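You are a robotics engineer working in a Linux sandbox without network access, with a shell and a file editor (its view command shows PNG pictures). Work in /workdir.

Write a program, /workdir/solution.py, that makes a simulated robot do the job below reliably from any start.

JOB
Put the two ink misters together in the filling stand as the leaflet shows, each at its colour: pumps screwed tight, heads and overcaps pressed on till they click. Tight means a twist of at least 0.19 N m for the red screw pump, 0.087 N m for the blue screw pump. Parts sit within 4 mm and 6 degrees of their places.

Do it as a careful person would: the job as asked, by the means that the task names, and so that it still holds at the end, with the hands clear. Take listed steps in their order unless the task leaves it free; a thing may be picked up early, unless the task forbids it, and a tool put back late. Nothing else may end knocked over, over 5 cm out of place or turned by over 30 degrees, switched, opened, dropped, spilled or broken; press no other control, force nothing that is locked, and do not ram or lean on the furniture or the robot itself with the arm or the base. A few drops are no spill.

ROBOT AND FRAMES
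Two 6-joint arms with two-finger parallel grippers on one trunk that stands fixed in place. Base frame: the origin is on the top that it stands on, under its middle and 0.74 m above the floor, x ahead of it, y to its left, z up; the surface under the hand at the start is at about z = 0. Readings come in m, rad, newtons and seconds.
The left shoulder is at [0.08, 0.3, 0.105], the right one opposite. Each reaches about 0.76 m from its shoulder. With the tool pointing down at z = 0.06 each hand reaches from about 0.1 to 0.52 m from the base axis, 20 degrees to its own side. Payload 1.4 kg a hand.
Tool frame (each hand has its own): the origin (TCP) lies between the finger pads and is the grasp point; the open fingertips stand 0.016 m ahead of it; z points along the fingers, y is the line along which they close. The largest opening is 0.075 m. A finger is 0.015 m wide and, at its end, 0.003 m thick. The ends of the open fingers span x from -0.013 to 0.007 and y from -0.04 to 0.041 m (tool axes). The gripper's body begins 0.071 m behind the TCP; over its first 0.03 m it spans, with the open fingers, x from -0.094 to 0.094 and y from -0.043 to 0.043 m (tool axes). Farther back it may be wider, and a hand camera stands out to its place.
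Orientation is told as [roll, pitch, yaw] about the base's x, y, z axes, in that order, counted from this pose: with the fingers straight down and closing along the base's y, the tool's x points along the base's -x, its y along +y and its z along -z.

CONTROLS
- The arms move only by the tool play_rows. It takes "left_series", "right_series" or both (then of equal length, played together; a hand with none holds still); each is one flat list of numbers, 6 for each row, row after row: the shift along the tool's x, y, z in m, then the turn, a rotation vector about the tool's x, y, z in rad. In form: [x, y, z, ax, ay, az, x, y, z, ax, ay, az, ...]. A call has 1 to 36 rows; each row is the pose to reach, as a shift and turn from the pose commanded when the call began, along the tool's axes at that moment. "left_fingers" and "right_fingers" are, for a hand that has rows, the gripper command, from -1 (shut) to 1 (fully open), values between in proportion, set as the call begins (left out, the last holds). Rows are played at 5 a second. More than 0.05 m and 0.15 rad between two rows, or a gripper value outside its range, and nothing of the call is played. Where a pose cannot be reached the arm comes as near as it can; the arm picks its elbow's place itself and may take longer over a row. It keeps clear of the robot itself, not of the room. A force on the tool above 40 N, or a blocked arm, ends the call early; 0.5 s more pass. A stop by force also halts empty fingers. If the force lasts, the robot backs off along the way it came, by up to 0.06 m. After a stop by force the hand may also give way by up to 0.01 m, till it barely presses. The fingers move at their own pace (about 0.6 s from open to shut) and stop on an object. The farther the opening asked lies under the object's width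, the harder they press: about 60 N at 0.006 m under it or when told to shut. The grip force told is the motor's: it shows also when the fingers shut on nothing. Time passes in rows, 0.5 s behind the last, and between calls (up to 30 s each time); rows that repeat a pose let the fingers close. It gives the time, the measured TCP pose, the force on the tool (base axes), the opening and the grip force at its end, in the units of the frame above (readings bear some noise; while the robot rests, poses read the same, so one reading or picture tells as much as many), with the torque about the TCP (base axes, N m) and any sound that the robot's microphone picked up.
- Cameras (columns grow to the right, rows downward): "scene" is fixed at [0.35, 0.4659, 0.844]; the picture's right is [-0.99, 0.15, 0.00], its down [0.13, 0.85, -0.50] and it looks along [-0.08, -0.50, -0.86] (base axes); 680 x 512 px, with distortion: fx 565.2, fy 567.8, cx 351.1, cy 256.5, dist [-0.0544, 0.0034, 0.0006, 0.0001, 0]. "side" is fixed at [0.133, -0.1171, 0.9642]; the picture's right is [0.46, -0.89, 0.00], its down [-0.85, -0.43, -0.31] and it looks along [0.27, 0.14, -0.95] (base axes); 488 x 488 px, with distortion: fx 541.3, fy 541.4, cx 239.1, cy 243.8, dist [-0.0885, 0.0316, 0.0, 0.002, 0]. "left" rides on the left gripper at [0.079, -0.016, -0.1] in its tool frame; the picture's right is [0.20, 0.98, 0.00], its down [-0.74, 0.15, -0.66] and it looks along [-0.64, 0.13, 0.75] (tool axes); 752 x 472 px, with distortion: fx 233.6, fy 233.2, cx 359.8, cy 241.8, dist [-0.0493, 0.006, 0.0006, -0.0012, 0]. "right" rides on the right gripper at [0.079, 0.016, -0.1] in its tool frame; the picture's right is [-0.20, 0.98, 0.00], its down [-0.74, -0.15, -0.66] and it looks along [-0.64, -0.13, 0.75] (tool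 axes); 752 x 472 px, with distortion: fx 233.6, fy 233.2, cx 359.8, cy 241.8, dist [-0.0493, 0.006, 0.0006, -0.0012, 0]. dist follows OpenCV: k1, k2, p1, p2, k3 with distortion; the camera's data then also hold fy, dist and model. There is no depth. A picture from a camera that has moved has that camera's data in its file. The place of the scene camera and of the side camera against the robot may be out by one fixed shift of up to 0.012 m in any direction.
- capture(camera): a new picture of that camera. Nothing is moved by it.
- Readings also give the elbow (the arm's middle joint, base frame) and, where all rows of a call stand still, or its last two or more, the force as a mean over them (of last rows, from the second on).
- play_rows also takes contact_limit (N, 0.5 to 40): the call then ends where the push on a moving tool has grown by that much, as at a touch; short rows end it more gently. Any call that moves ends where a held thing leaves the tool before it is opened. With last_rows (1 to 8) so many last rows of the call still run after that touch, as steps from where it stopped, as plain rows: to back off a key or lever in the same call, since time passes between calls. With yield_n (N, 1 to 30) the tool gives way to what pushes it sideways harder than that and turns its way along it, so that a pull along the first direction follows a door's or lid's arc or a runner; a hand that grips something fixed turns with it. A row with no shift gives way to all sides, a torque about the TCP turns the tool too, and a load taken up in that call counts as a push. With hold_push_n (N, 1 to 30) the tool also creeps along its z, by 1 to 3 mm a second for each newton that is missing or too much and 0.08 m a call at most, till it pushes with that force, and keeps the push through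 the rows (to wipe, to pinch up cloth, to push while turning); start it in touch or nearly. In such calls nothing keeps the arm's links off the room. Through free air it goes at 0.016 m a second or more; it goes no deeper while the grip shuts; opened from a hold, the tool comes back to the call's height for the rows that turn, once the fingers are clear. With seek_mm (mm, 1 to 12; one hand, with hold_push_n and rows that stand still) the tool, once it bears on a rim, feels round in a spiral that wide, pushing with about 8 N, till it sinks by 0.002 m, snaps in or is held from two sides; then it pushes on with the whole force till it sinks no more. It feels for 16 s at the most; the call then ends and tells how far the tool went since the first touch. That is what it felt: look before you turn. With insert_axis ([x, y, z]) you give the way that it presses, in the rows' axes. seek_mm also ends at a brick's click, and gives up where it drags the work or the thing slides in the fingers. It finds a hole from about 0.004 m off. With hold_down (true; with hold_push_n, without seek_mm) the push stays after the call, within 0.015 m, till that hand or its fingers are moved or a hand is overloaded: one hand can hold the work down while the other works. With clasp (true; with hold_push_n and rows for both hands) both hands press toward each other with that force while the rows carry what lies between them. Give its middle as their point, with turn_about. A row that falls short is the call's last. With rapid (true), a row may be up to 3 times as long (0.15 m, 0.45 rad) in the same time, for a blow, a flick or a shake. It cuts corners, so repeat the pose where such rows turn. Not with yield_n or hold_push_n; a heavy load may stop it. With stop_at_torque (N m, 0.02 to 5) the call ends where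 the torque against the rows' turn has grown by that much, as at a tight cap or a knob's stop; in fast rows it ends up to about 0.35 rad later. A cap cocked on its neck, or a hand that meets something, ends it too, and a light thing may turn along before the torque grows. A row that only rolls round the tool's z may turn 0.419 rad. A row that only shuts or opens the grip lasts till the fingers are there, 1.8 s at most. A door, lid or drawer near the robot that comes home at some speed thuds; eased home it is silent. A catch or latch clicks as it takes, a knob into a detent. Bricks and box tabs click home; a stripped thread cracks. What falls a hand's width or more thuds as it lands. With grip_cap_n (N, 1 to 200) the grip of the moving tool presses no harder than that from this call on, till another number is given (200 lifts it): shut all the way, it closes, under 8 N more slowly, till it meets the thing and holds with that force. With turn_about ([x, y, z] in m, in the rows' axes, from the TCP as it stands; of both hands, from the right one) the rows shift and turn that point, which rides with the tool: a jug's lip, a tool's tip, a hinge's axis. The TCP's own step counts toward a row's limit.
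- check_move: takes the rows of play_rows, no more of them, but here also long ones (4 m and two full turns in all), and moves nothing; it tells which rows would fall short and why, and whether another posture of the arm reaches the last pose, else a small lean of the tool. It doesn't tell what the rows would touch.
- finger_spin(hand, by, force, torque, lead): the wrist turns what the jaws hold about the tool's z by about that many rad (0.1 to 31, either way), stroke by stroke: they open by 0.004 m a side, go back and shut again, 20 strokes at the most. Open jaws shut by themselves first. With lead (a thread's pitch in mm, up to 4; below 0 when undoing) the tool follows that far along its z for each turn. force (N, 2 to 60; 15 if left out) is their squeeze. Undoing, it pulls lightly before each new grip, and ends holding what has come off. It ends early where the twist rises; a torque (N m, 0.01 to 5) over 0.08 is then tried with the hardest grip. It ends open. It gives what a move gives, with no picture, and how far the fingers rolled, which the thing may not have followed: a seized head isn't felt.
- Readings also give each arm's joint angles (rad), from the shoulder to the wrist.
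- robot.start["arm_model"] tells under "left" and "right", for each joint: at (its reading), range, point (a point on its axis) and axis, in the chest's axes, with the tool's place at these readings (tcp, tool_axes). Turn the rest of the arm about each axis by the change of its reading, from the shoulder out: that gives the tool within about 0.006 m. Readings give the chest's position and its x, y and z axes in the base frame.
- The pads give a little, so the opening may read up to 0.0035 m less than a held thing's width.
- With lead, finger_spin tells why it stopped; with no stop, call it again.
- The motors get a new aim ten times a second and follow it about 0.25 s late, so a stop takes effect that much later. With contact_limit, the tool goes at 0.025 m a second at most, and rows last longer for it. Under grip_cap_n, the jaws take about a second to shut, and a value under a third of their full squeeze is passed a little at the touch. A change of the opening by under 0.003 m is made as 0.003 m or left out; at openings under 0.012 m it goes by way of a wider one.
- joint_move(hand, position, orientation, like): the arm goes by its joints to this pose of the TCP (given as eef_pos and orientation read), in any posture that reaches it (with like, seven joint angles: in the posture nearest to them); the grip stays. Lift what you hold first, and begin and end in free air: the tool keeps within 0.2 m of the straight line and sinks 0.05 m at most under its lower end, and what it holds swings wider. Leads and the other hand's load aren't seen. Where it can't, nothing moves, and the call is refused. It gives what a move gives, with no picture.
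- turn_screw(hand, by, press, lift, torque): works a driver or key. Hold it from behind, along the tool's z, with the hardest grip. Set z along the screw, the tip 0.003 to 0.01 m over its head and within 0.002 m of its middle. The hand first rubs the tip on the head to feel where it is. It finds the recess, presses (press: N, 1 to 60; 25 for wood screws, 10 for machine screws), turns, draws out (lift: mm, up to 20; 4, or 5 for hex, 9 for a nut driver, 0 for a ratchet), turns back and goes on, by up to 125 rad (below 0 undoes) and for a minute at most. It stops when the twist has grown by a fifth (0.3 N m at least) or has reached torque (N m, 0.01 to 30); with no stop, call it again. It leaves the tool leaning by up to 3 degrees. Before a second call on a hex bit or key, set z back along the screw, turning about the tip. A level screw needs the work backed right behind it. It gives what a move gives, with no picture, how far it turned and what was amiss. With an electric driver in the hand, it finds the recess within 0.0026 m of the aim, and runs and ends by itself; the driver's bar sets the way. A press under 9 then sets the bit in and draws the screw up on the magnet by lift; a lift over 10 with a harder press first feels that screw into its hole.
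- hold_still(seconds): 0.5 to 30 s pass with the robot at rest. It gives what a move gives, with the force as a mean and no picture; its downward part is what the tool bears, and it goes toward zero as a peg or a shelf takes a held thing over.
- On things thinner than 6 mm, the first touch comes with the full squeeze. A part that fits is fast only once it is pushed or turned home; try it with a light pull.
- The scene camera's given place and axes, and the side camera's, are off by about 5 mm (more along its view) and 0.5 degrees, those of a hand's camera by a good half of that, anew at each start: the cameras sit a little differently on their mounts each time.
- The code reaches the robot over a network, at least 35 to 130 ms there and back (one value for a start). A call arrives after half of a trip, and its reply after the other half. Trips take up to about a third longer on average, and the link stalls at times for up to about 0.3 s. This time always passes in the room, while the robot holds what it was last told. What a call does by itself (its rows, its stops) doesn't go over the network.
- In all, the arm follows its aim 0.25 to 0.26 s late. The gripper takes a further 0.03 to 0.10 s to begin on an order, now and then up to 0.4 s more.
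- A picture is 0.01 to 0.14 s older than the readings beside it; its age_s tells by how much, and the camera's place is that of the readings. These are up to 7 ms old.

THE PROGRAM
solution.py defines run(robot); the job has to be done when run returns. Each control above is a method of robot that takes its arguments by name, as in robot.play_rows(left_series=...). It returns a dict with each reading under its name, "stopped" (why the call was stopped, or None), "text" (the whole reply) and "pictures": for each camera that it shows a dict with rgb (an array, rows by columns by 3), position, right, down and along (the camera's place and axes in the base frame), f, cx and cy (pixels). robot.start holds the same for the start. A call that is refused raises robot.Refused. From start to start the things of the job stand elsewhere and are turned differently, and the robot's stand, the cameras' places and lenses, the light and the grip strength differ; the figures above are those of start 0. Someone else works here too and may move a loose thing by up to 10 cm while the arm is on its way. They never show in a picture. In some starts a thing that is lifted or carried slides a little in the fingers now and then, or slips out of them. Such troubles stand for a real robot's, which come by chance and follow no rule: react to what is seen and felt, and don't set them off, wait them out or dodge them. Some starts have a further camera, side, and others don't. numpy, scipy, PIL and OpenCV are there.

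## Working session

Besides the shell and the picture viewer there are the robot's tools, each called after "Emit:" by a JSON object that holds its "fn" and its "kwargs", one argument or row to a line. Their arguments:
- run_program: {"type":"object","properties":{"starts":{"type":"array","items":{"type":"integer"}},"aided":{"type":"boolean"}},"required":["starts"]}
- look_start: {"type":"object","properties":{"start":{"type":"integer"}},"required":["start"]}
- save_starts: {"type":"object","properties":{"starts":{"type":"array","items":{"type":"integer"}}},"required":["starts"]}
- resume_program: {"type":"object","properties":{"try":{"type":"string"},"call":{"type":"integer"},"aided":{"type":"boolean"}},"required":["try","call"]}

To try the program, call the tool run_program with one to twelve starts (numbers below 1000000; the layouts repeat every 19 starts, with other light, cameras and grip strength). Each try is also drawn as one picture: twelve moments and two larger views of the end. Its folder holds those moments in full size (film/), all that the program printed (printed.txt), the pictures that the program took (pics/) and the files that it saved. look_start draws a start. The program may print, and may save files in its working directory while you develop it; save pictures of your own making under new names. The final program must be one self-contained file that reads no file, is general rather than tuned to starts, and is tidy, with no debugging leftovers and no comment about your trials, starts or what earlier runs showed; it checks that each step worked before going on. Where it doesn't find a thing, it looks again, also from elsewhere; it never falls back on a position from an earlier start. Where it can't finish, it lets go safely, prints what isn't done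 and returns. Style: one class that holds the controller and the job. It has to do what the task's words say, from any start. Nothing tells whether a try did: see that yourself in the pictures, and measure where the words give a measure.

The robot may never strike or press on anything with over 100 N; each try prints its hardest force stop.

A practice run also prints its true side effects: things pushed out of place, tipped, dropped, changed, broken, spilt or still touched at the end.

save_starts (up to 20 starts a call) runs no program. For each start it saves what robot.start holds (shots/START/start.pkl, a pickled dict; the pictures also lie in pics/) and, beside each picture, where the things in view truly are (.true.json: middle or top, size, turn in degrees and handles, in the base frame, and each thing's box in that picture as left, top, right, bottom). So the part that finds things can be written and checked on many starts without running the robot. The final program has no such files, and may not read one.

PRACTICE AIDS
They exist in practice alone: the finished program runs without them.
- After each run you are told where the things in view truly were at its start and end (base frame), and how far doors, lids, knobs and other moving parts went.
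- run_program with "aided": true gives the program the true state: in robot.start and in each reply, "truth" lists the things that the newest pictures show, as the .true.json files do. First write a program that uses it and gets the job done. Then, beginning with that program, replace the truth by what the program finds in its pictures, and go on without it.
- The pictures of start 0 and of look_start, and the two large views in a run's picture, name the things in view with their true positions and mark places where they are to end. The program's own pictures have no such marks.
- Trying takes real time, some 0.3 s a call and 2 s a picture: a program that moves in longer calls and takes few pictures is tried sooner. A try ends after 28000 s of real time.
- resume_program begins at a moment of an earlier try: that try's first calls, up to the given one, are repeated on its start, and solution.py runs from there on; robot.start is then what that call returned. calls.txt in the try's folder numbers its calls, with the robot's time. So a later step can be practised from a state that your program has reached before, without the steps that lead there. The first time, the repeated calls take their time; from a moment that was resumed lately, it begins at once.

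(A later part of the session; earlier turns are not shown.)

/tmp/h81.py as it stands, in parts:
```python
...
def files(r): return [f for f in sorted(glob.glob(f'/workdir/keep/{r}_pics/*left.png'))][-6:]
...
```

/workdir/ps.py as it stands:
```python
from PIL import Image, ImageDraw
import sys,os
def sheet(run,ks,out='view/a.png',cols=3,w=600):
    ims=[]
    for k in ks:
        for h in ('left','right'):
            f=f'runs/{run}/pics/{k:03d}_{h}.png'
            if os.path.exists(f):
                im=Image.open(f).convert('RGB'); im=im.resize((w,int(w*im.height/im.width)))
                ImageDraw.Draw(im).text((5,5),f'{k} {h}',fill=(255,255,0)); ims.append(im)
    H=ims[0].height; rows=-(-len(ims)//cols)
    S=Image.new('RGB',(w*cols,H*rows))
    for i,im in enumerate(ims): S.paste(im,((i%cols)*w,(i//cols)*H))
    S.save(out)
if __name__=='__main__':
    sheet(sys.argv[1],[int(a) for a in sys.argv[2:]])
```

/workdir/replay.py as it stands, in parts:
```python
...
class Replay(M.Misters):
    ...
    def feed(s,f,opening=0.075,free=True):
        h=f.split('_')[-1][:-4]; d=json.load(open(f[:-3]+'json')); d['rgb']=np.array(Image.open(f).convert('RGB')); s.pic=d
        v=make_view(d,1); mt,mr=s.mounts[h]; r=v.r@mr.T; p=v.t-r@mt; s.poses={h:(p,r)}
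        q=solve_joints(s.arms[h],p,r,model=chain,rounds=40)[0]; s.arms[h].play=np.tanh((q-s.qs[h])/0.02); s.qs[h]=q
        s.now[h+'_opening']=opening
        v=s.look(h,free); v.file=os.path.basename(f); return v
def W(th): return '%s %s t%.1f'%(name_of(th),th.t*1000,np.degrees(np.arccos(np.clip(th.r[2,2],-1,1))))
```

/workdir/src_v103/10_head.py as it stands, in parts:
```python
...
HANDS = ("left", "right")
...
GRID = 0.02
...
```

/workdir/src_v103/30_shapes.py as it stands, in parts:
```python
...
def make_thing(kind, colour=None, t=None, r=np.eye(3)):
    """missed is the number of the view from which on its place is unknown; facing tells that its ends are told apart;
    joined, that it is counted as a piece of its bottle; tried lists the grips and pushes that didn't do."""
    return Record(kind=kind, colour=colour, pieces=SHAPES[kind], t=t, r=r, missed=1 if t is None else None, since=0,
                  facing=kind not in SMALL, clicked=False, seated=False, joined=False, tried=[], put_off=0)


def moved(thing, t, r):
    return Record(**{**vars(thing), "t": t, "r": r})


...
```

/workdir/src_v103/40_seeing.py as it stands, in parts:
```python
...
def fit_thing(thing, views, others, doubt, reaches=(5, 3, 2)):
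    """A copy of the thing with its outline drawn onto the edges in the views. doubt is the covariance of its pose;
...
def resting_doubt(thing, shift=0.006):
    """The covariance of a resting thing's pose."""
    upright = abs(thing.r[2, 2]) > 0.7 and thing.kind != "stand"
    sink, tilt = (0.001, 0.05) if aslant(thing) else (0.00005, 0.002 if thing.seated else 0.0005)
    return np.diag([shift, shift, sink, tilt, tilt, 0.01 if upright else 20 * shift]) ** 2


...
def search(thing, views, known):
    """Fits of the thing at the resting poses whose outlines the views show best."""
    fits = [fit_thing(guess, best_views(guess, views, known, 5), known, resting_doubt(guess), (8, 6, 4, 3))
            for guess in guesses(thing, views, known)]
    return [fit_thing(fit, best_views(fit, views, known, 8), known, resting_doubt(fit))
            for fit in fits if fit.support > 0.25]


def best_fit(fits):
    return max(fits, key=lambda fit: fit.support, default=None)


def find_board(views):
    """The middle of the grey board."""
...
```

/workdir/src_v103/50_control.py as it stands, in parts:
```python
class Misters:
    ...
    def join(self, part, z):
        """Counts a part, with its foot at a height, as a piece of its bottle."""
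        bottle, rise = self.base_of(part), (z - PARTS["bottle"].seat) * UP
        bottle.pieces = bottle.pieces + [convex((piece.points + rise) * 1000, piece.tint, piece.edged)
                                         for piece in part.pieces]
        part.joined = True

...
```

```bash
cd /workdir && sed -n '521,/^class Misters/p' solution.py
```

```text
            if len(near):
                rate = d[near] @ piece.planes[:, :3].T
                reach = -(piece.planes @ np.r_[o, 1]) / np.where(np.abs(rate) < 1e-9, 1e-9, rate)
                enter = np.where(rate < 0, reach, 0).max(1)
                hit = (enter < np.minimum(np.where(rate >= 0, reach, 9).min(1), depth[near])) & (enter > 0)
                near = near[hit]
                depth[near], pieces[near], tints[near] = enter[hit], id(piece), tint_of(thing, piece) or ""
    return Record(depths=depth, pieces=pieces, tints=tints)


def clearance(things, points, enough=0.03):
    """How far (at least) each point is from the things, up to enough."""
    flat = points.reshape(-1, 3)
    gaps = np.full(len(flat), enough)
    for thing in things:
        corners = np.vstack([piece.points for piece in thing.pieces]) @ thing.r.T + thing.t
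        near = np.flatnonzero(((flat > corners.min(0) - enough) & (flat < corners.max(0) + enough)).all(1))
        local = (flat[near] - thing.t) @ thing.r
        for piece in thing.pieces:
            close = ((local > piece.points.min(0) - enough) & (local < piece.points.max(0) + enough)).all(1)
            gap = (local[close] @ piece.planes[:, :3].T + piece.planes[:, 3]).max(1)
            gaps[near[close]] = np.minimum(gaps[near[close]], gap)
    return gaps.reshape(points.shape[:-1])


# ---------------------------------------------------------------- finding things by their outlines

TINTS = {"red": np.float32([0.55, -1, 0.45]), "blue": np.float32([0, -1, 1]), "wood": np.float32([0.35, 0.3, -0.65])}
# In pixels: how far inside its true outline a tint seems to end, and the reaches of a wide search for edges.
EDGE_BIAS, WIDE = 0.3, (9, 6, 4, 3, 2)


def tinge(rgb, tint):
    """How strongly colours show a tint; above 0.2 they are of it."""
    return rgb @ TINTS[tint] / (rgb.mean(-1) + 12)


def glancing(piece, points, eye):
    """Which points lie on the far rim of an end that is seen so flatly that it loses its tint in the shade."""
    sights, offsets = unit(eye - points), points - piece.centre
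    ends = np.sign(offsets[:, 2]) * (np.abs(offsets[:, 2]) > np.ptp(piece.points[:, 2]) / 2 - 0.0013)
    return (0 < ends * sights[:, 2]) & (ends * sights[:, 2] < 0.55) & ((offsets * sights)[:, :2].sum(1) < -0.002)


def outline(view, thing, others):
    """Points on the thing's visible colour edges (in its own frame), with their tints and outward normals. A bottle
    is known by its top; only from close behind its foot is it known by its lower body."""
    eye, found = (view.t - thing.t) @ thing.r, []
    behind = thing.kind == "bottle" and eye[2] < 0 and np.linalg.norm(eye) < 0.15
    shaded = behind or thing.kind != "bottle" and np.linalg.norm(middle_of(thing) - view.tool[0]) < 0.028
    for piece in thing.pieces:
        c = (piece.points - eye) @ thing.r.T @ view.r
        if piece.edged == behind or c[:, 2].min() < 0.015:
            continue
        flat = c[:, :2] / c[:, 2:] * view.lens[0, 0]
        ring = cv2.convexHull(flat.astype(np.float32), returnPoints=False)[:, 0]
        ring = np.r_[ring, ring[0]]
        sides = np.diff(flat[ring], axis=0)
        marks = np.r_[0, np.cumsum(np.linalg.norm(sides, axis=1))]
        if cv2.contourArea(flat[ring].astype(np.float32)) < 1.4 * marks[-1]:
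            continue
        wanted = np.arange(0.5, marks[-1], max(2.0, marks[-1] / 60))
        points = np.stack([np.interp(wanted, marks, piece.points[ring, i]) for i in range(3)], 1)
        outward = unit(sides[np.searchsorted(marks, wanted) - 1])[:, ::-1] * [1, -1]
        kept = ~(shaded & glancing(piece, points, eye))
        found.append((points[kept], outward[kept], np.full(kept.sum(), id(piece))))
    if not found:
        return None
    points, outward, pieces = map(np.concatenate, zip(*found))
    c = (points - eye) @ thing.r.T @ view.r
    pixels, pixel = to_pixels(view, c), np.c_[outward, 0 * c[:, 0]] * c[:, 2:] / view.lens[0, 0]
    good = ((pixels > 6) & (pixels < np.array(view.rgb.shape[1::-1]) - 7)).all(1) & (np.abs(c[:, 0]) < 2 * c[:, 2])
    if good.sum() < 6:
        return None
    inner, outer = (cast([thing] + others + view.gripper, view.t, unit(c + k * pixel) @ view.r.T) for k in (-1, 3))
    white = inner.tints == ""
    good &= (inner.pieces == pieces) & (outer.depths > np.linalg.norm(c, axis=1) - 0.012)
    good &= np.where(white, outer.tints == thing.colour, outer.tints != inner.tints)
    normals = unit(to_pixels(view, c + pixel[:, [1, 0, 2]] * [1, -1, 0]) - pixels)[:, ::-1] * [-1, 1]
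    normals[white] *= -1
    tints = np.where(white, outer.tints, inner.tints)
    return Record(view=view, points=points[good], normals=normals[good], tints=tints[good]) if good.sum() >= 6 else None


def find_edges(edge, pixels, reach):
    """How far along each normal (pixels) the tint ends; NaN where it doesn't."""
    offsets = np.arange(-reach - 2.5, reach + 2.6, 0.5)
    rgb = sample(edge.view.smooth, pixels[:, None] + edge.normals[:, None] * offsets[:, None]).astype(np.float32)
    signal = np.einsum("nkc,nc->nk", rgb, np.array([TINTS[tint] for tint in edge.tints]))
    share = signal / (rgb.mean(-1) + 12)
    drop = signal[:, 3:-7] + signal[:, 4:-6] - signal[:, 6:-4] - signal[:, 7:-3]
    crossing = (share[:, 1:-9] > 0.2) & (share[:, 9:-1] < 0.55 * share[:, 1:-9])
    k = (drop * crossing / (1 + (offsets[5:-5] / reach) ** 2)).argmax(1)
    near = np.clip(k[:, None] + np.arange(-3, 4), 0, drop.shape[1] - 1)
    weights = np.take_along_axis(drop, near, 1)
    weights = np.maximum(weights - 0.5 * weights.max(1, keepdims=True), 1e-9)
    return np.where(crossing.any(1), (offsets[5:-5][near] * weights).sum(1) / weights.sum(1) + EDGE_BIAS, np.nan)


def fit_thing(thing, views, others, doubt, reaches=(5, 3, 2)):
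    """A copy of the thing with its outline drawn onto the edges in the views. doubt is the covariance of its pose;
    the copy's support is the share of the expected edges that were found, and crossed tells whether the lines of sight
    cross, so that its distance is known."""
    fit, stiffness, misses = Record(**vars(thing)), np.linalg.inv(doubt), []
    for k, reach in enumerate(reaches):
        if k % 2 == 0:
            edges = [edge for edge in (outline(view, fit, others) for view in views) if edge]
        for edge in edges:
            pixels = project(edge.view, edge.points @ fit.r.T + fit.t)
            edge.target = (pixels * edge.normals).sum(1) + find_edges(edge, pixels, reach)
        for _ in range(2):
            information, pull = stiffness.copy(), -stiffness @ np.r_[fit.t - thing.t, turn_of(fit.r @ thing.r.T)]
            misses = []
            for edge in edges:
                view, lever = edge.view, edge.points @ fit.r.T
                along = (project(view, lever + fit.t + 1e-5 * np.eye(4, 3)[:, None]) * edge.normals).sum(-1)
                slope, miss = (along[:3] - along[3]).T / 1e-5, np.nan_to_num(edge.target - along[3], nan=99)
                j = np.c_[slope, np.cross(lever, slope), edge.normals, np.ones(len(miss))]
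                weights = (1 + (1.5 * miss / reach) ** 2) ** -2
                h, g = j.T @ (j * weights[:, None]), j.T @ (weights * miss)
                own = np.linalg.inv(h[6:, 6:] + np.diag([view.slack ** -2 if views[1:] else 10.0] * 2 + [10.0]))
                information += h[:6, :6] - h[:6, 6:] @ own @ h[6:, :6]
                pull += g[:6] - h[:6, 6:] @ own @ g[6:]
                misses += list(miss - j[:, 6:] @ own @ g[6:] / 2)
            step = np.linalg.solve(information, pull)
            fit.t, fit.r = fit.t + step[:3], turn(step[3:]) @ fit.r
    sights = [unit(edge.view.t - fit.t) for edge in edges]
    fit.expected, fit.crossed = len(misses), any(a @ b < 0.98 for a, b in product(sights, sights))
    fit.support = np.exp(-np.square(misses) / 2).sum() / (len(misses) + 4)
    return fit


def resting_doubt(thing, shift=0.006):
    """The covariance of a resting thing's pose."""
    upright = abs(thing.r[2, 2]) > 0.7 and thing.kind != "stand"
    sink, tilt = (0.001, 0.05) if aslant(thing) else (0.00005, 0.002 if thing.seated else 0.0005)
    return np.diag([shift, shift, sink, tilt, tilt, 0.01 if upright else 20 * shift]) ** 2


def pivoted(doubt, lever):
    """A pose's covariance, from that of a point that lies by lever away from its origin."""
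    shift = np.eye(6)
    shift[:3, 3:] = np.cross(np.eye(3), lever)
    return shift @ doubt @ shift.T


def wedging_doubt():
    """The covariance of a bottle's pose that may have tipped in its hole."""
    return pivoted(np.diag([0.001, 0.001, 0.002, 0.08, 0.08, 0.01]) ** 2, 0.015 * UP)


def favoured(fit, freer):
    """The freer of two fits only if the views clearly favour it."""
    return freer if freer.support > fit.support + 0.1 else fit


def blobs(views, tint, known):
    """The patches of a tint that the known things don't explain, as (eye, directions, angular radii) of each view."""
    found = []
    for view in views:
        mask = tinge(view.smooth.astype(np.float32), tint) > 0.2
        explained = np.zeros_like(mask)
        explained[mask] = cast(known + view.gripper, view.t, rays(view, np.argwhere(mask)[:, ::-1])).tints == tint
        _, _, stats, centres = cv2.connectedComponentsWithStats((mask & ~grow(explained, 2)).astype(np.uint8))
        big = np.flatnonzero(stats[1:, 4] >= 12) + 1
        directions = rays(view, centres[big])
        sizes = np.sqrt(stats[big, 4] / np.pi * (directions @ view.r[:, 2]) ** 3) / view.lens[0, 0]
        found += [(view.t, directions, sizes)] * bool(len(big))
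    return found


def guesses(thing, views, known):
    """The resting poses of the thing that most views agree on."""
    pieces = [piece for piece in thing.pieces if piece.tint in ("ink", "red", "blue")]
    seen = {tint: blobs(views, tint, known) for tint in {tint_of(thing, piece) for piece in pieces}}
    level = [other for other in known if other.kind != "leaflet"]
    for tilt, height, turns in RESTS[thing.kind]:
        hangs = thing.kind == "pump" and not tilt
        floors = [RACK_Z] if hangs else [MAT_Z] if thing.kind == "stand" else [0, MAT_Z, 0.014, STAND_Z, RACK_Z]
        ts, rs, feet = [np.zeros((0, 3))], [], []
        spins = about(2, np.arange(turns) * 2 * np.pi / turns)
        for r, piece, floor in product(spins @ about(1, tilt), pieces[:2], floors):
            for eye, directions, _ in seen[tint_of(thing, piece)]:
                rise = floor + height + r[2] @ piece.centre - eye[2]
                ts.append(eye + directions * rise / np.minimum(directions[:, 2:], -1e-3) - r @ piece.centre)
                rs += [r] * len(directions)
                feet += [MAT_Z if hangs else floor] * len(directions)
        ts, rs = np.concatenate(ts), np.reshape(rs, (-1, 3, 3))
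        middles = ts + rs @ pieces[0].centre
        good = clearance(level, np.c_[middles[:, :2], np.array(feet) - 0.001], 0.001) < 0
        good &= (clearance(known, middles, 0.001) > 0) & (np.abs(middles[:, :2] - [0.35, 0]) < [0.3, 0.62]).all(1)
        ts, rs = ts[good], rs[good]
        votes = np.zeros(len(ts))
        for piece in pieces:
            for eye, directions, sizes in seen[tint_of(thing, piece)]:
                ways = ts + rs @ piece.centre - eye
                far = np.linalg.norm(ways, axis=1, keepdims=True)
                aside = (far ** 2 - (ways @ directions.T) ** 2) / (0.002 + 0.4 * piece.girth) ** 2
                votes += np.exp(-aside - (np.log(sizes * far / piece.girth + 0.1) / 0.45) ** 2).max(1)
        for _ in range(5 if turns == 1 else 12):
            if not len(votes) or votes.max() < 0.02:
                break
            k = votes.argmax()
            votes[(np.linalg.norm(ts - ts[k], axis=1) < 0.008) & (np.abs(rs - rs[k]).max((1, 2)) < 0.2)] = 0
            yield make_thing(thing.kind, thing.colour, ts[k], rs[k])


def best_views(thing, views, others, count):
    edges = [edge for edge in (outline(view, thing, others) for view in views) if edge]
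    edges.sort(key=lambda edge: -len(edge.points) / np.linalg.norm(edge.view.t - thing.t) / edge.view.slack)
    return [edge.view for edge in edges[:count]]


def leaning(fit, views, known):
    """A part fitted anew, free to lean and to rise."""
    if fit.kind == "stand" or not fit.crossed:
        return fit
    doubt = pivoted(np.diag([0.004] * 3 + [0.2] * 3) ** 2, middle_of(fit) - fit.t)
    return fit_thing(fit, best_views(fit, views, known, 8), known, doubt, (8, 6, 5, 4, 3, 2))


def search(thing, views, known):
    """Fits of the thing at the resting poses whose outlines the views show best."""
    fits = [fit_thing(guess, best_views(guess, views, known, 5), known, resting_doubt(guess), (8, 6, 4, 3))
            for guess in guesses(thing, views, known)]
    return [fit_thing(fit, best_views(fit, views, known, 8), known, resting_doubt(fit))
            for fit in fits if fit.support > 0.25]


def best_fit(fits):
    return max(fits, key=lambda fit: fit.support, default=None)


def find_board(views):
    """The middle of the grey board."""
    xs, ys = np.arange(0, 0.7, 0.004), np.arange(-0.75, 0.75, 0.004)
    cells = np.stack(np.broadcast_arrays(xs[:, None], ys, MAT_Z), -1)
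    votes, counts = np.zeros(cells.shape[:2]), np.full(cells.shape[:2], 0.5)
    for view in views:
        pixels = project(view, cells)
        rgb = sample(view.smooth, pixels).astype(np.float32)
        seen = (rgb.max(-1) > 0) & (pixels[..., 1] < view.lens[1, 2]) & ((cells - view.t) @ view.r[:, 2] > 0.05)
        votes += seen * np.where(tinge(rgb, "wood") > 0.1, -1, 1)
        counts += seen
    cover = cv2.boxFilter(votes / counts, -1, (211, 85), borderType=cv2.BORDER_CONSTANT)
    i, j = np.unravel_index(cover.argmax(), cover.shape)
    return np.array([xs[i], ys[j], 0])


def hollowness(thing, views, others):
    """Evidence (-2 to 2) that the foot of a cap or head is its open end: in its weakest colour, a hollow is much darker
    than the rim round it."""
    part, (inside, rim, limit), evidence = PARTS[thing.kind], HOLLOWS[thing.kind], 0.0
    face = (about(2, np.arange(16) * np.pi / 8)[:, 0] * np.r_[inside, rim][:, None, None] * part.width).reshape(-1, 3)
    for sign, height in ((1, 0), (-1, part.length)):
        points, votes, weights = (face + height * UP) @ thing.r.T + thing.t, 0.0, 0.0
        for view in views:
            far, facing = np.linalg.norm(points - view.t, axis=1), sign * unit(points[0] - view.t) @ thing.r[:, 2]
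            size, rgb = facing * part.width / far[0] * view.lens[0, 0], sample(view.smooth, project(view, points))
            if (facing > 0.4 and size > 9 and rgb.max(1).min() > 0
                    and (cast(others + view.gripper, view.t, unit(points - view.t)).depths > far).all()):
                weakest, weight = rgb.min(1) + 2.0, min(size / (0.4 * part.width * 1000 + 5), 1.5) ** 2
                ratio = np.percentile(weakest[:-16], 12) / np.median(weakest[-16:])
                votes, weights = votes + weight * np.clip(np.log(limit / ratio) / 0.5, -1, 1), weights + weight
        evidence += sign * votes / max(weights, 1)
    return evidence


# ---------------------------------------------------------------- grips and free space

def surface(pieces, spacing):
    """Points spread over the pieces' corners, edges and faces."""
    clouds = []
    for piece in pieces:
        n = int(2 * piece.radius / spacing) + 1
        weights = np.array(sorted(((i, j, n - i - j) for i in range(n + 1) for j in range(n + 1 - i)), key=min)) / n
        points = np.einsum("wk,tkc->wtc", weights, piece.points[ConvexHull(piece.points).simplices]).reshape(-1, 3)
        clouds += [piece.points, points[np.unique(np.round(points / spacing), axis=0, return_index=True)[1]]]
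    return np.vstack(clouds)


FINGER_CLOUD = np.vstack([surface(SHAPES["finger"][:1], 0.006), surface(SHAPES["finger"][1:], 0.02)])
HAND_CLOUD = surface(SHAPES["hand"], 0.022)
SPINS = about(2, np.radians(np.arange(0, 360, 10)))
FINGERTIP, CORNER = np.array([0.004, 0.0, 0.016]), np.array([0.007, 0.0, 0.016])


def margins(arm, q, opening, things, load):
    """The free space (m) round an arm in each posture, less an allowance that grows away from the fingertips."""
    p, r, joints, _ = true_chain(arm, q)
    finger = FINGER_CLOUD + np.reshape(opening, (-1, 1, 1)) * [0, 0.5, 0] + np.zeros((len(q), 1, 1))
    rest = np.vstack([HAND_CLOUD, load]) + np.zeros((len(q), 1, 1))
    cloud = np.concatenate([rest, finger, finger * [1, -1, 1]], 1)
    points = cloud @ inverse(r) + p[:, None]
    gaps = clearance(things, points + 0.0025 * UP) - 0.04 * np.linalg.norm((cloud - FINGERTIP)[..., ::2], axis=-1)
    forearm = joints[:, 2:3] + (joints[:, 3:4] - joints[:, 2:3]) * np.linspace(0.2, 1, 7)[:, None]
    links = clearance(things, np.concatenate([forearm, joints[:, 4:]], 1), 0.08) - 0.045
    upper, body = joints[:, 2:3] - joints[:, 1:2], points[:, :len(HAND_CLOUD)] - joints[:, 1:2]
    nearest = np.clip((body * upper).sum(-1, keepdims=True) / (upper ** 2).sum(-1, keepdims=True), 0, 1) * upper
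    return np.concatenate([gaps, links, np.linalg.norm(body - nearest, axis=-1) - 0.045], 1).min(1)


def rate(arm, p, r, opening, lift, things, load=np.zeros((0, 3)), wanted=True):
    """Joint angles for tool poses, and their worth (about 1 at best, below 0.25 useless): room in the joints and
    round the hand, on the way down from lift above."""
    shape = r.shape[:-2]
    p, r = np.broadcast_to(p, shape + (3,)).reshape(-1, 3), r.reshape(-1, 3, 3)
    opening = np.broadcast_to(opening, shape).ravel()
    q, room, space = np.zeros((2, len(p), 6)), np.full(len(p), -1.0), np.full(len(p), 0.03)
    k = np.flatnonzero(np.ravel(wanted) & (r[:, 2, 2] < -0.12) & (np.linalg.norm(p - arm.points[1], axis=1) < 0.75))
    if len(k):
        q[:, k], rooms = solve_joints(arm, p[k] + np.array([0, lift])[:, None, None] * UP, r[k])
        room[k] = np.where(np.abs(q[0, k] - q[1, k]).max(1) < 1, rooms.min(0), -1)
    for part in (0, 0.25, 0.6, 1) if lift else (0,):
        k = np.flatnonzero((room > 0.05) & (space > 0.002))
        if len(k):
            between = q[0, k] + (q[1, k] - q[0, k]) * part
            space[k] = np.minimum(space[k], margins(arm, between, opening[k], things, load))
    worth = np.minimum(np.minimum(space / 0.008, room / 0.2), 1)
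    worth = np.where(worth > 0.25, worth + 0.1 * np.minimum(space / 0.02, 1) + 0.1 * np.minimum(room / 0.6, 1), 0)
    return q[0].reshape(shape + (6,)), worth.reshape(shape)


def grip_styles(kind):
    """Tool poses on a part, in its frame: from the side at every pitch, and for the small parts also by their two ends
    and off the middle of the pads."""
    part = PARTS[kind]
    small = kind in SMALL
    pitches = np.radians(np.arange(-170, 181, 10))
    r = np.concatenate([hand_pose(0 * pitches, pitches), about(0, [-np.pi / 2, np.pi / 2][:2 * small]) @ DOWN])
    by_ends = np.arange(len(r)) >= len(pitches)
    p = np.where(by_ends, part.length / 2, part.height)[:, None] * UP - r[..., 2] * part.depth
    awkward = np.r_[0.2 * np.abs(pitches - 0.3), [0.2] * 2 * small]
    shifts = (0, -0.003, 0.003) if kind == "head" else (0,)
    return Record(p=np.vstack([p + shift * r[..., 0] for shift in shifts]), r=np.vstack([r] * len(shifts)),
                  width=np.tile(np.where(by_ends, part.length, part.width), len(shifts)),
                  awkward=np.concatenate([awkward + 100 * abs(shift) for shift in shifts]))


def rate_grips(arm, thing, styles, things, limit):
    """For each style of grip, its best turn about the part's axis: worth (up to limit), tool pose and opening."""
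    frames = thing.r @ SPINS
    p, r = thing.t + apply(frames, styles.p[:, None]), frames @ styles.r[:, None]
    rows, skew = np.arange(len(p)), np.abs(r[..., 2, 1])
    best = Record(worth=np.zeros(len(p)), p=p[:, 0], r=r[:, 0], opening=styles.width)
    for gap, share in ((0.008, 1.2), (0.004, 0.66)):
        opening, most = styles.width + 2 * gap, np.minimum(limit, share)
        worth = rate(arm, p, r, opening[:, None], PARTS[thing.kind].lift, things,
                     wanted=(skew < 0.37) & (best.worth < most)[:, None])[1] * (1 - 0.5 * skew)
        k = worth.argmax(1)
        found = Record(worth=np.minimum(worth[rows, k], most), p=p[rows, k], r=r[rows, k], opening=opening)
        better = found.worth > best.worth
        for key, values in vars(found).items():
            values[~better] = vars(best)[key][~better]
        best = found
    return best


def raised(arm, q, z):
    """A posture with the tool lifted to z, leaning outward as far as the wrist needs it."""
    p, r = true_chain(arm, q)[:2]
    if p[2] >= z:
        return q
    outward = unit((p - arm.points[0]) * [1, 1, 0])
    leans = turn(np.cross(outward, UP) * np.arange(0, 1.01, 0.1)[:, None])
    postures, room = solve_joints(arm, np.r_[p[:2], z], leans @ r, np.tile(q, (len(leans), 1)))
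    return postures[(room > 0.04).argmax()] if (room > 0.04).any() else None


def spaced(arm, stations, step):
    """Postures along a way through joint stations, the tool at most step (m) and a matching turn apart."""
    blend = np.linspace(0, 1, 11)[1:, None]
    dense = np.vstack([stations[0]] + [a + (b - a) * blend for a, b in zip(stations, stations[1:])])
    p, r = chain(arm, dense)[:2]
    lengths = np.maximum(np.linalg.norm(np.diff(p, axis=0), axis=1) / step,
                         np.linalg.norm(turn_of(r[1:] @ inverse(r[:-1])), axis=1) / min(0.12, 6 * step))
    marks = np.r_[0, np.cumsum(lengths + 1e-9)]
    wanted = np.linspace(0, marks[-1], int(marks[-1]) + 2)[1:]
    return np.stack([np.interp(wanted, marks, dense[:, i]) for i in range(6)], 1)


def route(arm, start, goal, opening, things, load):
    """Joint stations of a free way, up, across and down, or None."""
    ends = true_chain(arm, np.array([start, goal]))[0]
    at_ends = np.minimum(margins(arm, np.array([start, goal]), opening, things, load), 0.018)
    best, best_spare = None, -0.012
    for detour, z in product((False, True), (0.14, 0.17, 0.2, 0.23, 0.26, 0.3)):
        tops = [raised(arm, q, z) for q in (start, goal)]
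        if any(q is None for q in tops):
            continue
        middle = [(tops[0] + tops[1]) / 2 + [0, -0.25, 0, 0, 0, 0]] * detour
        stations = np.array([start, tops[0], *middle, tops[1], goal])
        way = spaced(arm, stations, 0.012)
        away = np.linalg.norm(true_chain(arm, way)[0][:, None] - ends, axis=-1)
        needed = np.minimum((at_ends + 0.1 * away).min(1), 0.018) - 0.002
        spare = (margins(arm, way, opening, things, load) - needed).min()
        if spare > best_spare and ((way > arm.limits[:, 0]) & (way < arm.limits[:, 1])).all():
            best, best_spare = stations, spare
        if best_spare >= 0:
            break
    return best


class Misters:
```

```bash
cd /workdir && cat dv.py devbase.py fresh.sh lg.sh; nproc
```

```text
from devbase import *
import pv
from show import sheet,tag,bright
from pv import draw,crop,true_things
def V(run,k):
    d=load(f'/workdir/runs/{run}/ck/v{k}.pkl')
    for th in list(d['things'].values())+d['room']+d['view'].gripper:
        vars(th).setdefault('joined',th.seated and th.kind!='bottle')
        if len(th.pieces)==len(SHAPES[th.kind]): th.pieces=SHAPES[th.kind]
    return Record(**d)
def truth_of(d):
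    T={t['name']:t for t in d.view.truth}
    return T
def TT(d,W):
    return true_things({t['name']:t for t in d.view.truth},W)
import re
def calls(run):
    return {int(m[2]):int(m[1]) for m in re.finditer(r'look #(\d+) call (\d+)',open(f'/workdir/runs/{run}/log.txt').read())}
def near(run,c):
    N=calls(run); return V(run,N[min(N,key=lambda k:(abs(k-c),k))])
def posed(d,key):
    th=d.things[key]
    if d.held and d.held.thing is th: th=carried(carried and d.held,*d.view.tool)
    return th,[t for t in d.things.values() if t is not d.things[key] and t.t is not None]
import sys,pickle,time,os,traceback,functools
sys.path.insert(0,'/workdir')
import mister as M
from mister import *
np.set_printoptions(precision=1,suppress=True,linewidth=220)
KNOWN=('time_s','chest','taken','truth','head pan')+tuple(h+'_'+k for h in HANDS for k in ('eef','ori','force','mo','op','grip','joint','elb','mean'))+('left joints allow','right joints allow')
KIND={'stand':'stand','bottle':'bottle','pump':'pump','head':'head','overcap':'cap','rack':'rack'}
MID={'stand':15,'bottle':43,'pump':-16.5,'head':6.5,'cap':15.5,'rack':37}
def fmt(x):
    if isinstance(x,Record) and hasattr(x,'kind'): return name_of(x).replace(' ','_')
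    if isinstance(x,Record): return '.'
    if isinstance(x,np.ndarray): return '.' if x.size>3 else str(x*1000)
    if isinstance(x,float): return '%.4g'%x
    return str(x)[:60]
class Saver(pickle.Pickler):
    def persistent_id(s,o):
        if isinstance(o,np.ndarray) and o.dtype==np.uint8 and o.ndim==3: return s.ids.get(id(o))
class Loader(pickle.Unpickler):
    def persistent_load(s,pid):
        im=np.load(pid[0]+'.npy'); return blur(im,0.7) if pid[1] else im
def load(path): return Loader(open(path,'rb')).load()
class Dev(M.Misters):
    patience=2
    def __init__(s,robot):
        s.f=open('log.txt','w'); s.n=0; s.depth=0; s.tr={}; s.errs=[]; s.t0=time.time()
        super().__init__(robot)
    def say(s,*a): print(' '*s.depth+' '.join(str(x) for x in a),file=s.f,flush=True)
    def call(s,name,**k):
        s.n+=1
        try: r=super().call(name,**k)
        except RuntimeError: s.n-=0; raise
        for t in r.get('truth') or []: s.tr[t['name']]=t
        extra=[l for l in r['text'].split('\n') if not l.startswith(KNOWN)]
        if extra or r['stopped']: s.say('[%d %s]'%(s.n,name),r['stopped'],str(extra)[:300])
        return r
    def look(s,h,*a,**k):
        v=super().look(h,*a,**k); v.n=s.n; v.path=os.path.abspath('ck/%d'%s.n); os.makedirs('ck',exist_ok=True); np.save(v.path,v.rgb); v.truth=s.now.get('truth')
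        s.say('look #%d call %d'%(v.number,s.n),h,'' if v.slack<1 else 'UNGAUGED',[name_of(t) for t in s.things.values() if t.missed==v.number] or '')
        s.dump('v%d.pkl'%v.number,dict(view=v,things=s.things,room=s.room,held=s.held))
        return v
    def dump(s,name,d):
        os.makedirs('ck',exist_ok=True); p=Saver(open('ck/'+name,'wb')); p.ids={}
        for v in s.views:
            if hasattr(v,'path'): p.ids[id(v.rgb)]=(v.path,0); p.ids[id(v.smooth)]=(v.path,1)
        p.dump(d)
    def checkpoint(s):
        d={k:v for k,v in vars(s).items() if k not in ('robot','f')}; d['now']=dict(d['now'],pictures=None); s.dump('s%d.pkl'%s.n,d)
    def true(s,th):
        """true foot and axis in the job's frame"""
        def get(th):
            for n,t in s.tr.items():
                if KIND.get(n.split()[-1])==th.kind and (th.colour is None or n.startswith(th.colour)): return t
        t,st=get(th),s.things.get(('stand',None))
        if not t or st is None or st.t is None or not get(st): return ''
        w=(st.t-get(st)['centre'])*[1,1,0]; ax=(about(2,np.radians(t['yaw']))@about(1,np.radians(t['tilt'])))[:,2]
        return 'TRUE %s t%s y%.0f'%((np.array(t['centre'])+w-ax*MID[th.kind]/1000)*1000,t['tilt'],t['yaw'])
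    def where(s,th): return '%s %s t%.1f %s'%(name_of(th),th.t*1000,np.degrees(np.arccos(np.clip(th.r[2,2],-1,1))),s.true(th))
    def st(s,h):
        p,r=s.pose(h); return 'p %s l%.0f F %s Mz %s op %.1f g%.0f'%(p*1000,np.degrees(np.arccos(-r[2,2])),np.array(s.now[h+'_force']),s.now[h+'_moment'][2],s.now[h+'_opening']*1000,s.now[h+'_grip_force'])
    def survey(s):
        if not s.views: super().survey()
    def advance(s):
        s.checkpoint(); s.say('== CK %d t=%.0f real %.0f'%(s.n,s.now['time_s'],time.time()-s.t0),name_of(min([p for p in s.undone() if p.kind==s.undone()[0].kind],key=lambda p:p.put_off)))
        try: super().advance()
        except (TypeError,ValueError,KeyError,IndexError,AttributeError,NameError) as e: s.say(traceback.format_exc()); s.errs.append('%d:CRASH %r'%(s.n,e)); raise
        except RuntimeError as e: s.say('!! ',e); s.errs.append('%d:%s'%(s.n,e)); assert len(s.errs)<s.patience,'patience'; raise
    def check_hold(s,view):
        h=s.held; t0,r0,seen=h.t,h.r,h.seen; del FITS[:]; super().check_hold(view)
        s.say('hold',*(['SLID',(h.t-t0)*1000,np.degrees(turn_of(h.r@r0.T))] if np.linalg.norm(h.t-t0)>0.001 or np.linalg.norm(turn_of(h.r@r0.T))>0.02 else []),'sup',' '.join('%.2f'%f.support for f in FITS),'/%d'%FITS[0].expected,s.where(carried(h,*view.tool)))
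    def follow(s,th,view):
        t0=th.t; del FITS[:]
        try: super().follow(th,view)
        finally: s.say('follow d',(th.t-t0)*1000,'sup',' '.join('%.2f'%f.support for f in FITS),s.where(th))
    def inspect(s,h,th):
        try: super().inspect(h,th)
        finally: s.say('inspect sup %.2f/%d'%(FITS[-1].support,FITS[-1].expected),s.where(th),s.rel(th))
    def rel(s,th):
        if th.kind!='pump' or not s.tr: return ''
        y=(s.tr[th.colour+' screw pump']['yaw']-s.tr[th.colour+' spray bottle']['yaw'])%360; y0=vars(th).setdefault('y0',y)
        return 'REL %d'%((y-y0+180)%360-180)
    def find(s,th):
        super().find(th); s.say('found',s.where(th))
    def place(s,h,goal,*a):
        n=s.n; super().place(h,goal,*a); s.say('place',s.n-n,'calls err',(s.pose(h)[0]-true_chain(s.arms[h],goal)[0])*1000)
    def glide(s,h,p,r,*a,**k):
        super().glide(h,p,r,*a,**k); s.say('glide',s.n,'err',(s.pose(h)[0]-p)*1000,s.st(h))
FITS=[]
_fit=M.fit_thing
def fit_thing(*a,**k):
    f=_fit(*a,**k); FITS.append(f); del FITS[:-8]; return f
M.fit_thing=fit_thing
def traced(name,state):
    base=getattr(M.Misters,name)
    def f(s,*a,**k):
        if not state: s.say(name,*map(fmt,a))
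        s.depth+=1
        try: r=base(s,*a,**k)
        finally: s.depth-=1
        if state: s.say(name,s.n,*map(fmt,a),*([] if r is None else ['->',fmt(r)]),s.st(a[0]))
        return r
    setattr(Dev,name,f)
for n in 'tug nudge pick put set_aside aim enter press_home screw tell_ends look_at sweep recover release'.split():
    if hasattr(M.Misters,n): traced(n,0)
for n in 'grip swing push fly stroke'.split(): traced(n,1)
def resume(robot,run,n,cls=Dev):
    s=cls.__new__(cls); s.robot=robot; s.f=open('log.txt','w'); vars(s).update(load('/workdir/runs/%s/ck/s%d.pkl'%(run,n))); s.depth=0; s.t0=time.time(); s.errs=[]
    for th in list(s.things.values())+s.room:
        if not (th.kind=='bottle'): th.pieces=SHAPES[th.kind]
        if not hasattr(th,'tried'): th.tried=th.troubles; th.put_off=0; th.clicked=th is s.current and s.clicked
    for th in list(s.things.values())+s.room: vars(th).setdefault('joined',False)
    if len(s.room)==4: s.room.insert(2,make_thing('leaflet',None,s.room[1].t))
    vars(s).pop('undone',None); vars(s).setdefault('sweeps',1)
    return s
def go(s):
    try: s.work()
    except Exception: traceback.print_exc(file=s.f); print(traceback.format_exc()[-300:])
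    s.checkpoint(); print('calls',s.n,'t %.0f'%s.now['time_s'],'; '.join(s.errs)[:400])
import re,random
class Drop(Dev):
    """opens the fingers on the way, to practise what follows a slip"""
    def plan(s,n,kinds=None):
        seed=int(re.search(r'start(\d+)',os.getcwd())[1]); g=random.Random(seed)
        keys=g.sample([k for k in product(PARTS,HOLES) if not kinds or k[0] in kinds],n)
        s.drops={k:(g.choice(['lift','carry','carry']),g.uniform(0.1,1)) for k in keys}; s.phase=None; s.say('DROPS',s.drops)
        M.ENTRIES['pump'][1]=M.ENTRIES['pump'][1][:5]+(0.02 if seed%2 else 0.0017,)
    def pick(s,part):
        s.phase='lift'
        try: super().pick(part)
        finally: s.phase=None
    def carry(s,stance):
        s.phase='carry'
        try: super().carry(stance)
        finally: s.phase=None
    def play(s,hand,postures,**o):
        key=s.held and (s.held.thing.kind,s.held.thing.colour)
        if key and hand==s.held.hand and not o and key in s.drops and s.drops[key][0]==s.phase:
            ph,f=s.drops.pop(key); f=0.4+0.6*f if ph=='lift' else f
            super().play(hand,postures[:max(1,int(f*len(postures)))])
            s.say('DROP',key,ph,'%.2f'%f,s.st(hand)); s.errs.append('DROP %s %s %s'%(key[1],key[0],ph)); s.patience+=1
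            s.grip(hand,s.held.width+0.012); s.grip(hand,0,20); s.arms[hand].adrift=True
            raise RuntimeError('dropped')
        super().play(hand,postures,**o)
class Biased(Dev):
    """aims the narrow entries off by a fixed amount, to practise the retries"""
    def aim(s,hand,part,z,tolerance,height=0.0,offset=(0,0,0)):
        if s.held and tolerance<0.001 and part.colour=='blue':
            a=random.Random(re.search(r'start(\d+)',os.getcwd())[1]+part.kind).uniform(0,6.283)
            offset=np.asarray(offset,float)+{'bottle':0.0018,'pump':0.0015,'head':0.0013,'cap':0.0015}[part.kind]*np.array([np.cos(a),np.sin(a),0])
        return super().aim(hand,part,z,tolerance,height,offset)
cat > /workdir/solution.py <<F
import sys; sys.path.insert(0,'/workdir')
from devbase import *
def run(robot):
    s=Dev(robot); s.patience=${1:-2}; go(s)
F
# lg.sh run from to : condensed log between checkpoints
awk -v a=$2 -v b=${3:-99999} '/== CK/{f=($3>=a && $3<b)} f' /workdir/runs/$1*/log.txt | grep -v "follow d.*stand\|^ *look #[0-9]* call [0-9]* [a-z]* *$\|^ *place\|^ *aim\|^ *enter" | cut -c1-170
2
```

```bash
cd /workdir && cat > /tmp/r88.py <<'E'
from replay import *
s=Replay('103_start88',88)
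for sw in range(5):
    s.views=[]
    for f in s.files[16*sw:16*sw+16]: s.feed(f)
    print('sweep',sw,' '.join(v.file[:-4]+('' if v.slack<1 else '!') for v in s.views))
    print(' errors',{h:s.arms[h].errors[:6]*1000 for h in HANDS}, 'board',find_board(s.views)*1000)
    known = s.room + [make_thing("board", None, find_board(s.views))]
    sides = [[view for view in s.views if view.hand == hand] for hand in HANDS]
    stand = best_fit(fit for views in sides for fit in search(make_thing("stand"), views, known))
    print(' stand',W(stand),stand.support)
    shifted = [moved(stand, stand.t + GRID * np.r_[cells, 0], stand.r) for cells in product(range(-3, 4), repeat=2)]
    for views in sides:
        fits=sorted((M.fit_thing(guess, views, known, resting_doubt(guess, 0.002), (3, 2)) for guess in shifted),key=lambda f:-f.support)
        print('  ',['%s %.2f/%d'%(f.t*1000,f.support,f.expected) for f in fits[:3]])
        f=fits[0]
        print('    per view',['%.2f/%d'%(g.support,g.expected) for g in (M.fit_thing(f,[v],known,resting_doubt(f,0.0005),(3,2)) for v in views)])
E
sh py /tmp/r88.py; python3 ps.py 103_start88 $(ls runs/103_start88/pics/*right.png | sed 's/.*\///;s/_.*//' | sed -n 2,10p | sed 's/^0*//')
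```

```text
sweep 0 008_left 011_left 013_left 016_left 018_left 020_left 023_left 025_left 029_right! 031_right! 034_right! 036_right 039_right 041_right 043_right 046_right!
 errors {'left': array([ -0.88,   7.93,  -3.73,  -1.21, -20.14,  -0.67]), 'right': array([ -4.59,   9.6 ,  -3.02,  -2.89, -11.77,   2.43])} board [352. 158.   0.]
 stand stand [289.24 104.04   8.  ] t0.0 0.8820373255174088
   ['[289.23 104.06   8.  ] 0.88/827', '[306.97  98.91   8.01] 0.35/750', '[271.98 108.77   8.  ] 0.28/895']
    per view ['0.89/165', '0.76/15', '0.91/71', '0.89/96', '0.87/150', '0.72/74', '0.82/162', '0.85/94']
   ['[289.31 103.62   8.  ] 0.67/595', '[306.13  98.13   7.99] 0.49/558', '[288.81  96.01   8.01] 0.43/620']
    per view ['0.30/131', '0.00/0', '0.13/64', '0.91/102', '0.80/62', '0.80/36', '0.89/130', '0.48/70']
sweep 1 050_left 053_left 055_left 058_left 060_left 062_left 065_left 067_left 071_right 073_right! 076_right 078_right 080_right 083_right 085_right 087_right
 errors {'left': array([ -1.35,   8.22,  -3.26,  -1.1 , -21.09,  -1.49]), 'right': array([ -2.02,  10.64,  -4.96,  -2.56, -18.29,  -1.42])} board [352. 162.   0.]
 stand stand [289.04 104.46   8.  ] t0.0 0.9285733142187187
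   ['[289.27 104.14   7.99] 0.89/954', '[233.49 124.54   8.  ] 0.16/862', '[247.35 120.45   8.01] 0.16/971']
    per view ['0.89/102', '0.00/0', '0.91/135', '0.92/146', '0.87/158', '0.76/138', '0.85/108', '0.88/171']
   ['[289.05 104.46   8.  ] 0.93/701', '[272.44 109.97   8.01] 0.49/695', '[305.74  99.     7.99] 0.47/701']
    per view ['0.78/20', '0.00/0', '0.91/162', '0.91/171', '0.92/85', '0.87/54', '0.91/118', '0.88/91']
sweep 2 091_left 093_left 096_left 098_left 1001_left 1003_left 1006_left! 1009_left 100_left 1013_left 1016_left 1020_left 1029_left 103_left 105_left 107_left
 errors {'left': array([ -2.2 ,   8.84,  -1.83,  -0.73, -22.68,  -4.39]), 'right': array([ -2.02,  10.64,  -4.96,  -2.56, -18.29,  -1.42])} board [352. 162.   0.]
 stand stand [289.27 104.38   8.01] t0.0 0.8513029463402685
   ['[289.21 104.29   8.  ] 0.82/1227', '[270.67 108.26   7.99] 0.19/1203', '[248.92 119.69   8.02] 0.16/1095']
    per view ['0.87/75', '0.91/166', '0.78/61', '0.80/101', '0.16/36', '0.43/60', '0.00/0', '0.89/89', '0.74/127', '0.87/89', '0.86/89', '0.86/88', '0.88/88', '0.69/67', '0.71/76', '0.76/16']
   ['[229.27  44.38   8.01] 0.00/0', '[229.27  64.38   8.01] 0.00/0', '[229.27  84.38   8.01] 0.00/0']
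    per view []
sweep 3 111_right! 113_right 116_right! 118_right 120_right 123_right 125_right 127_right! 131_left 133_left 136_left 138_left 140_left 142_left 145_left 147_left
 errors {'left': array([ -2.18,   8.87,  -1.79,  -0.83, -22.79,  -4.51]), 'right': array([ -1.86,  10.73,  -4.84,  -2.07, -18.72,  -1.83])} board [352. 162.   0.]
 stand stand [289.22 104.04   8.  ] t0.0 0.8933738867709846
   ['[289.21 104.03   7.99] 0.89/936', '[249.52 119.31   8.  ] 0.17/994', '[307.06  99.89   8.  ] 0.17/893']
    per view ['0.91/169', '0.00/0', '0.89/87', '0.92/107', '0.89/155', '0.71/103', '0.84/160', '0.86/154']
   ['[289.22 104.04   8.  ] 0.89/349', '[272.64 108.43   8.  ] 0.48/315', '[305.19  99.01   7.99] 0.46/385']
    per view ['0.65/17', '0.89/79', '0.81/57', '0.82/36', '0.87/107', '0.83/53', '0.00/0', '0.00/0']
sweep 4 150_right 152_right 155_right! 157_right 159_right 161_right 163_right 166_right 168_right 172_left 174_left 176_left 179_left 181_left 183_left 185_left
 errors {'left': array([ -2.07,   8.87,  -1.91,  -0.76, -22.63,  -4.35]), 'right': array([ -1.51,  10.95,  -4.72,  -1.49, -19.26,  -2.39])} board [352. 162.   0.]
 stand stand [289.3  104.18   7.99] t0.0 0.9253660625466348
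   ['[289.27 104.24   7.99] 0.86/628', '[271.53 108.26   7.99] 0.21/583', '[307.02 100.25   7.99] 0.20/680']
    per view ['0.70/37', '0.86/144', '0.90/89', '0.84/56', '0.90/96', '0.78/145', '0.72/63']
   ['[289.29 104.18   7.99] 0.92/714', '[306.    98.75   7.98] 0.51/679', '[272.89 109.39   7.99] 0.50/744']
    per view ['0.90/89', '0.00/0', '0.91/81', '0.90/147', '0.86/74', '0.00/0', '0.91/166', '0.93/157', '0.00/0']
```

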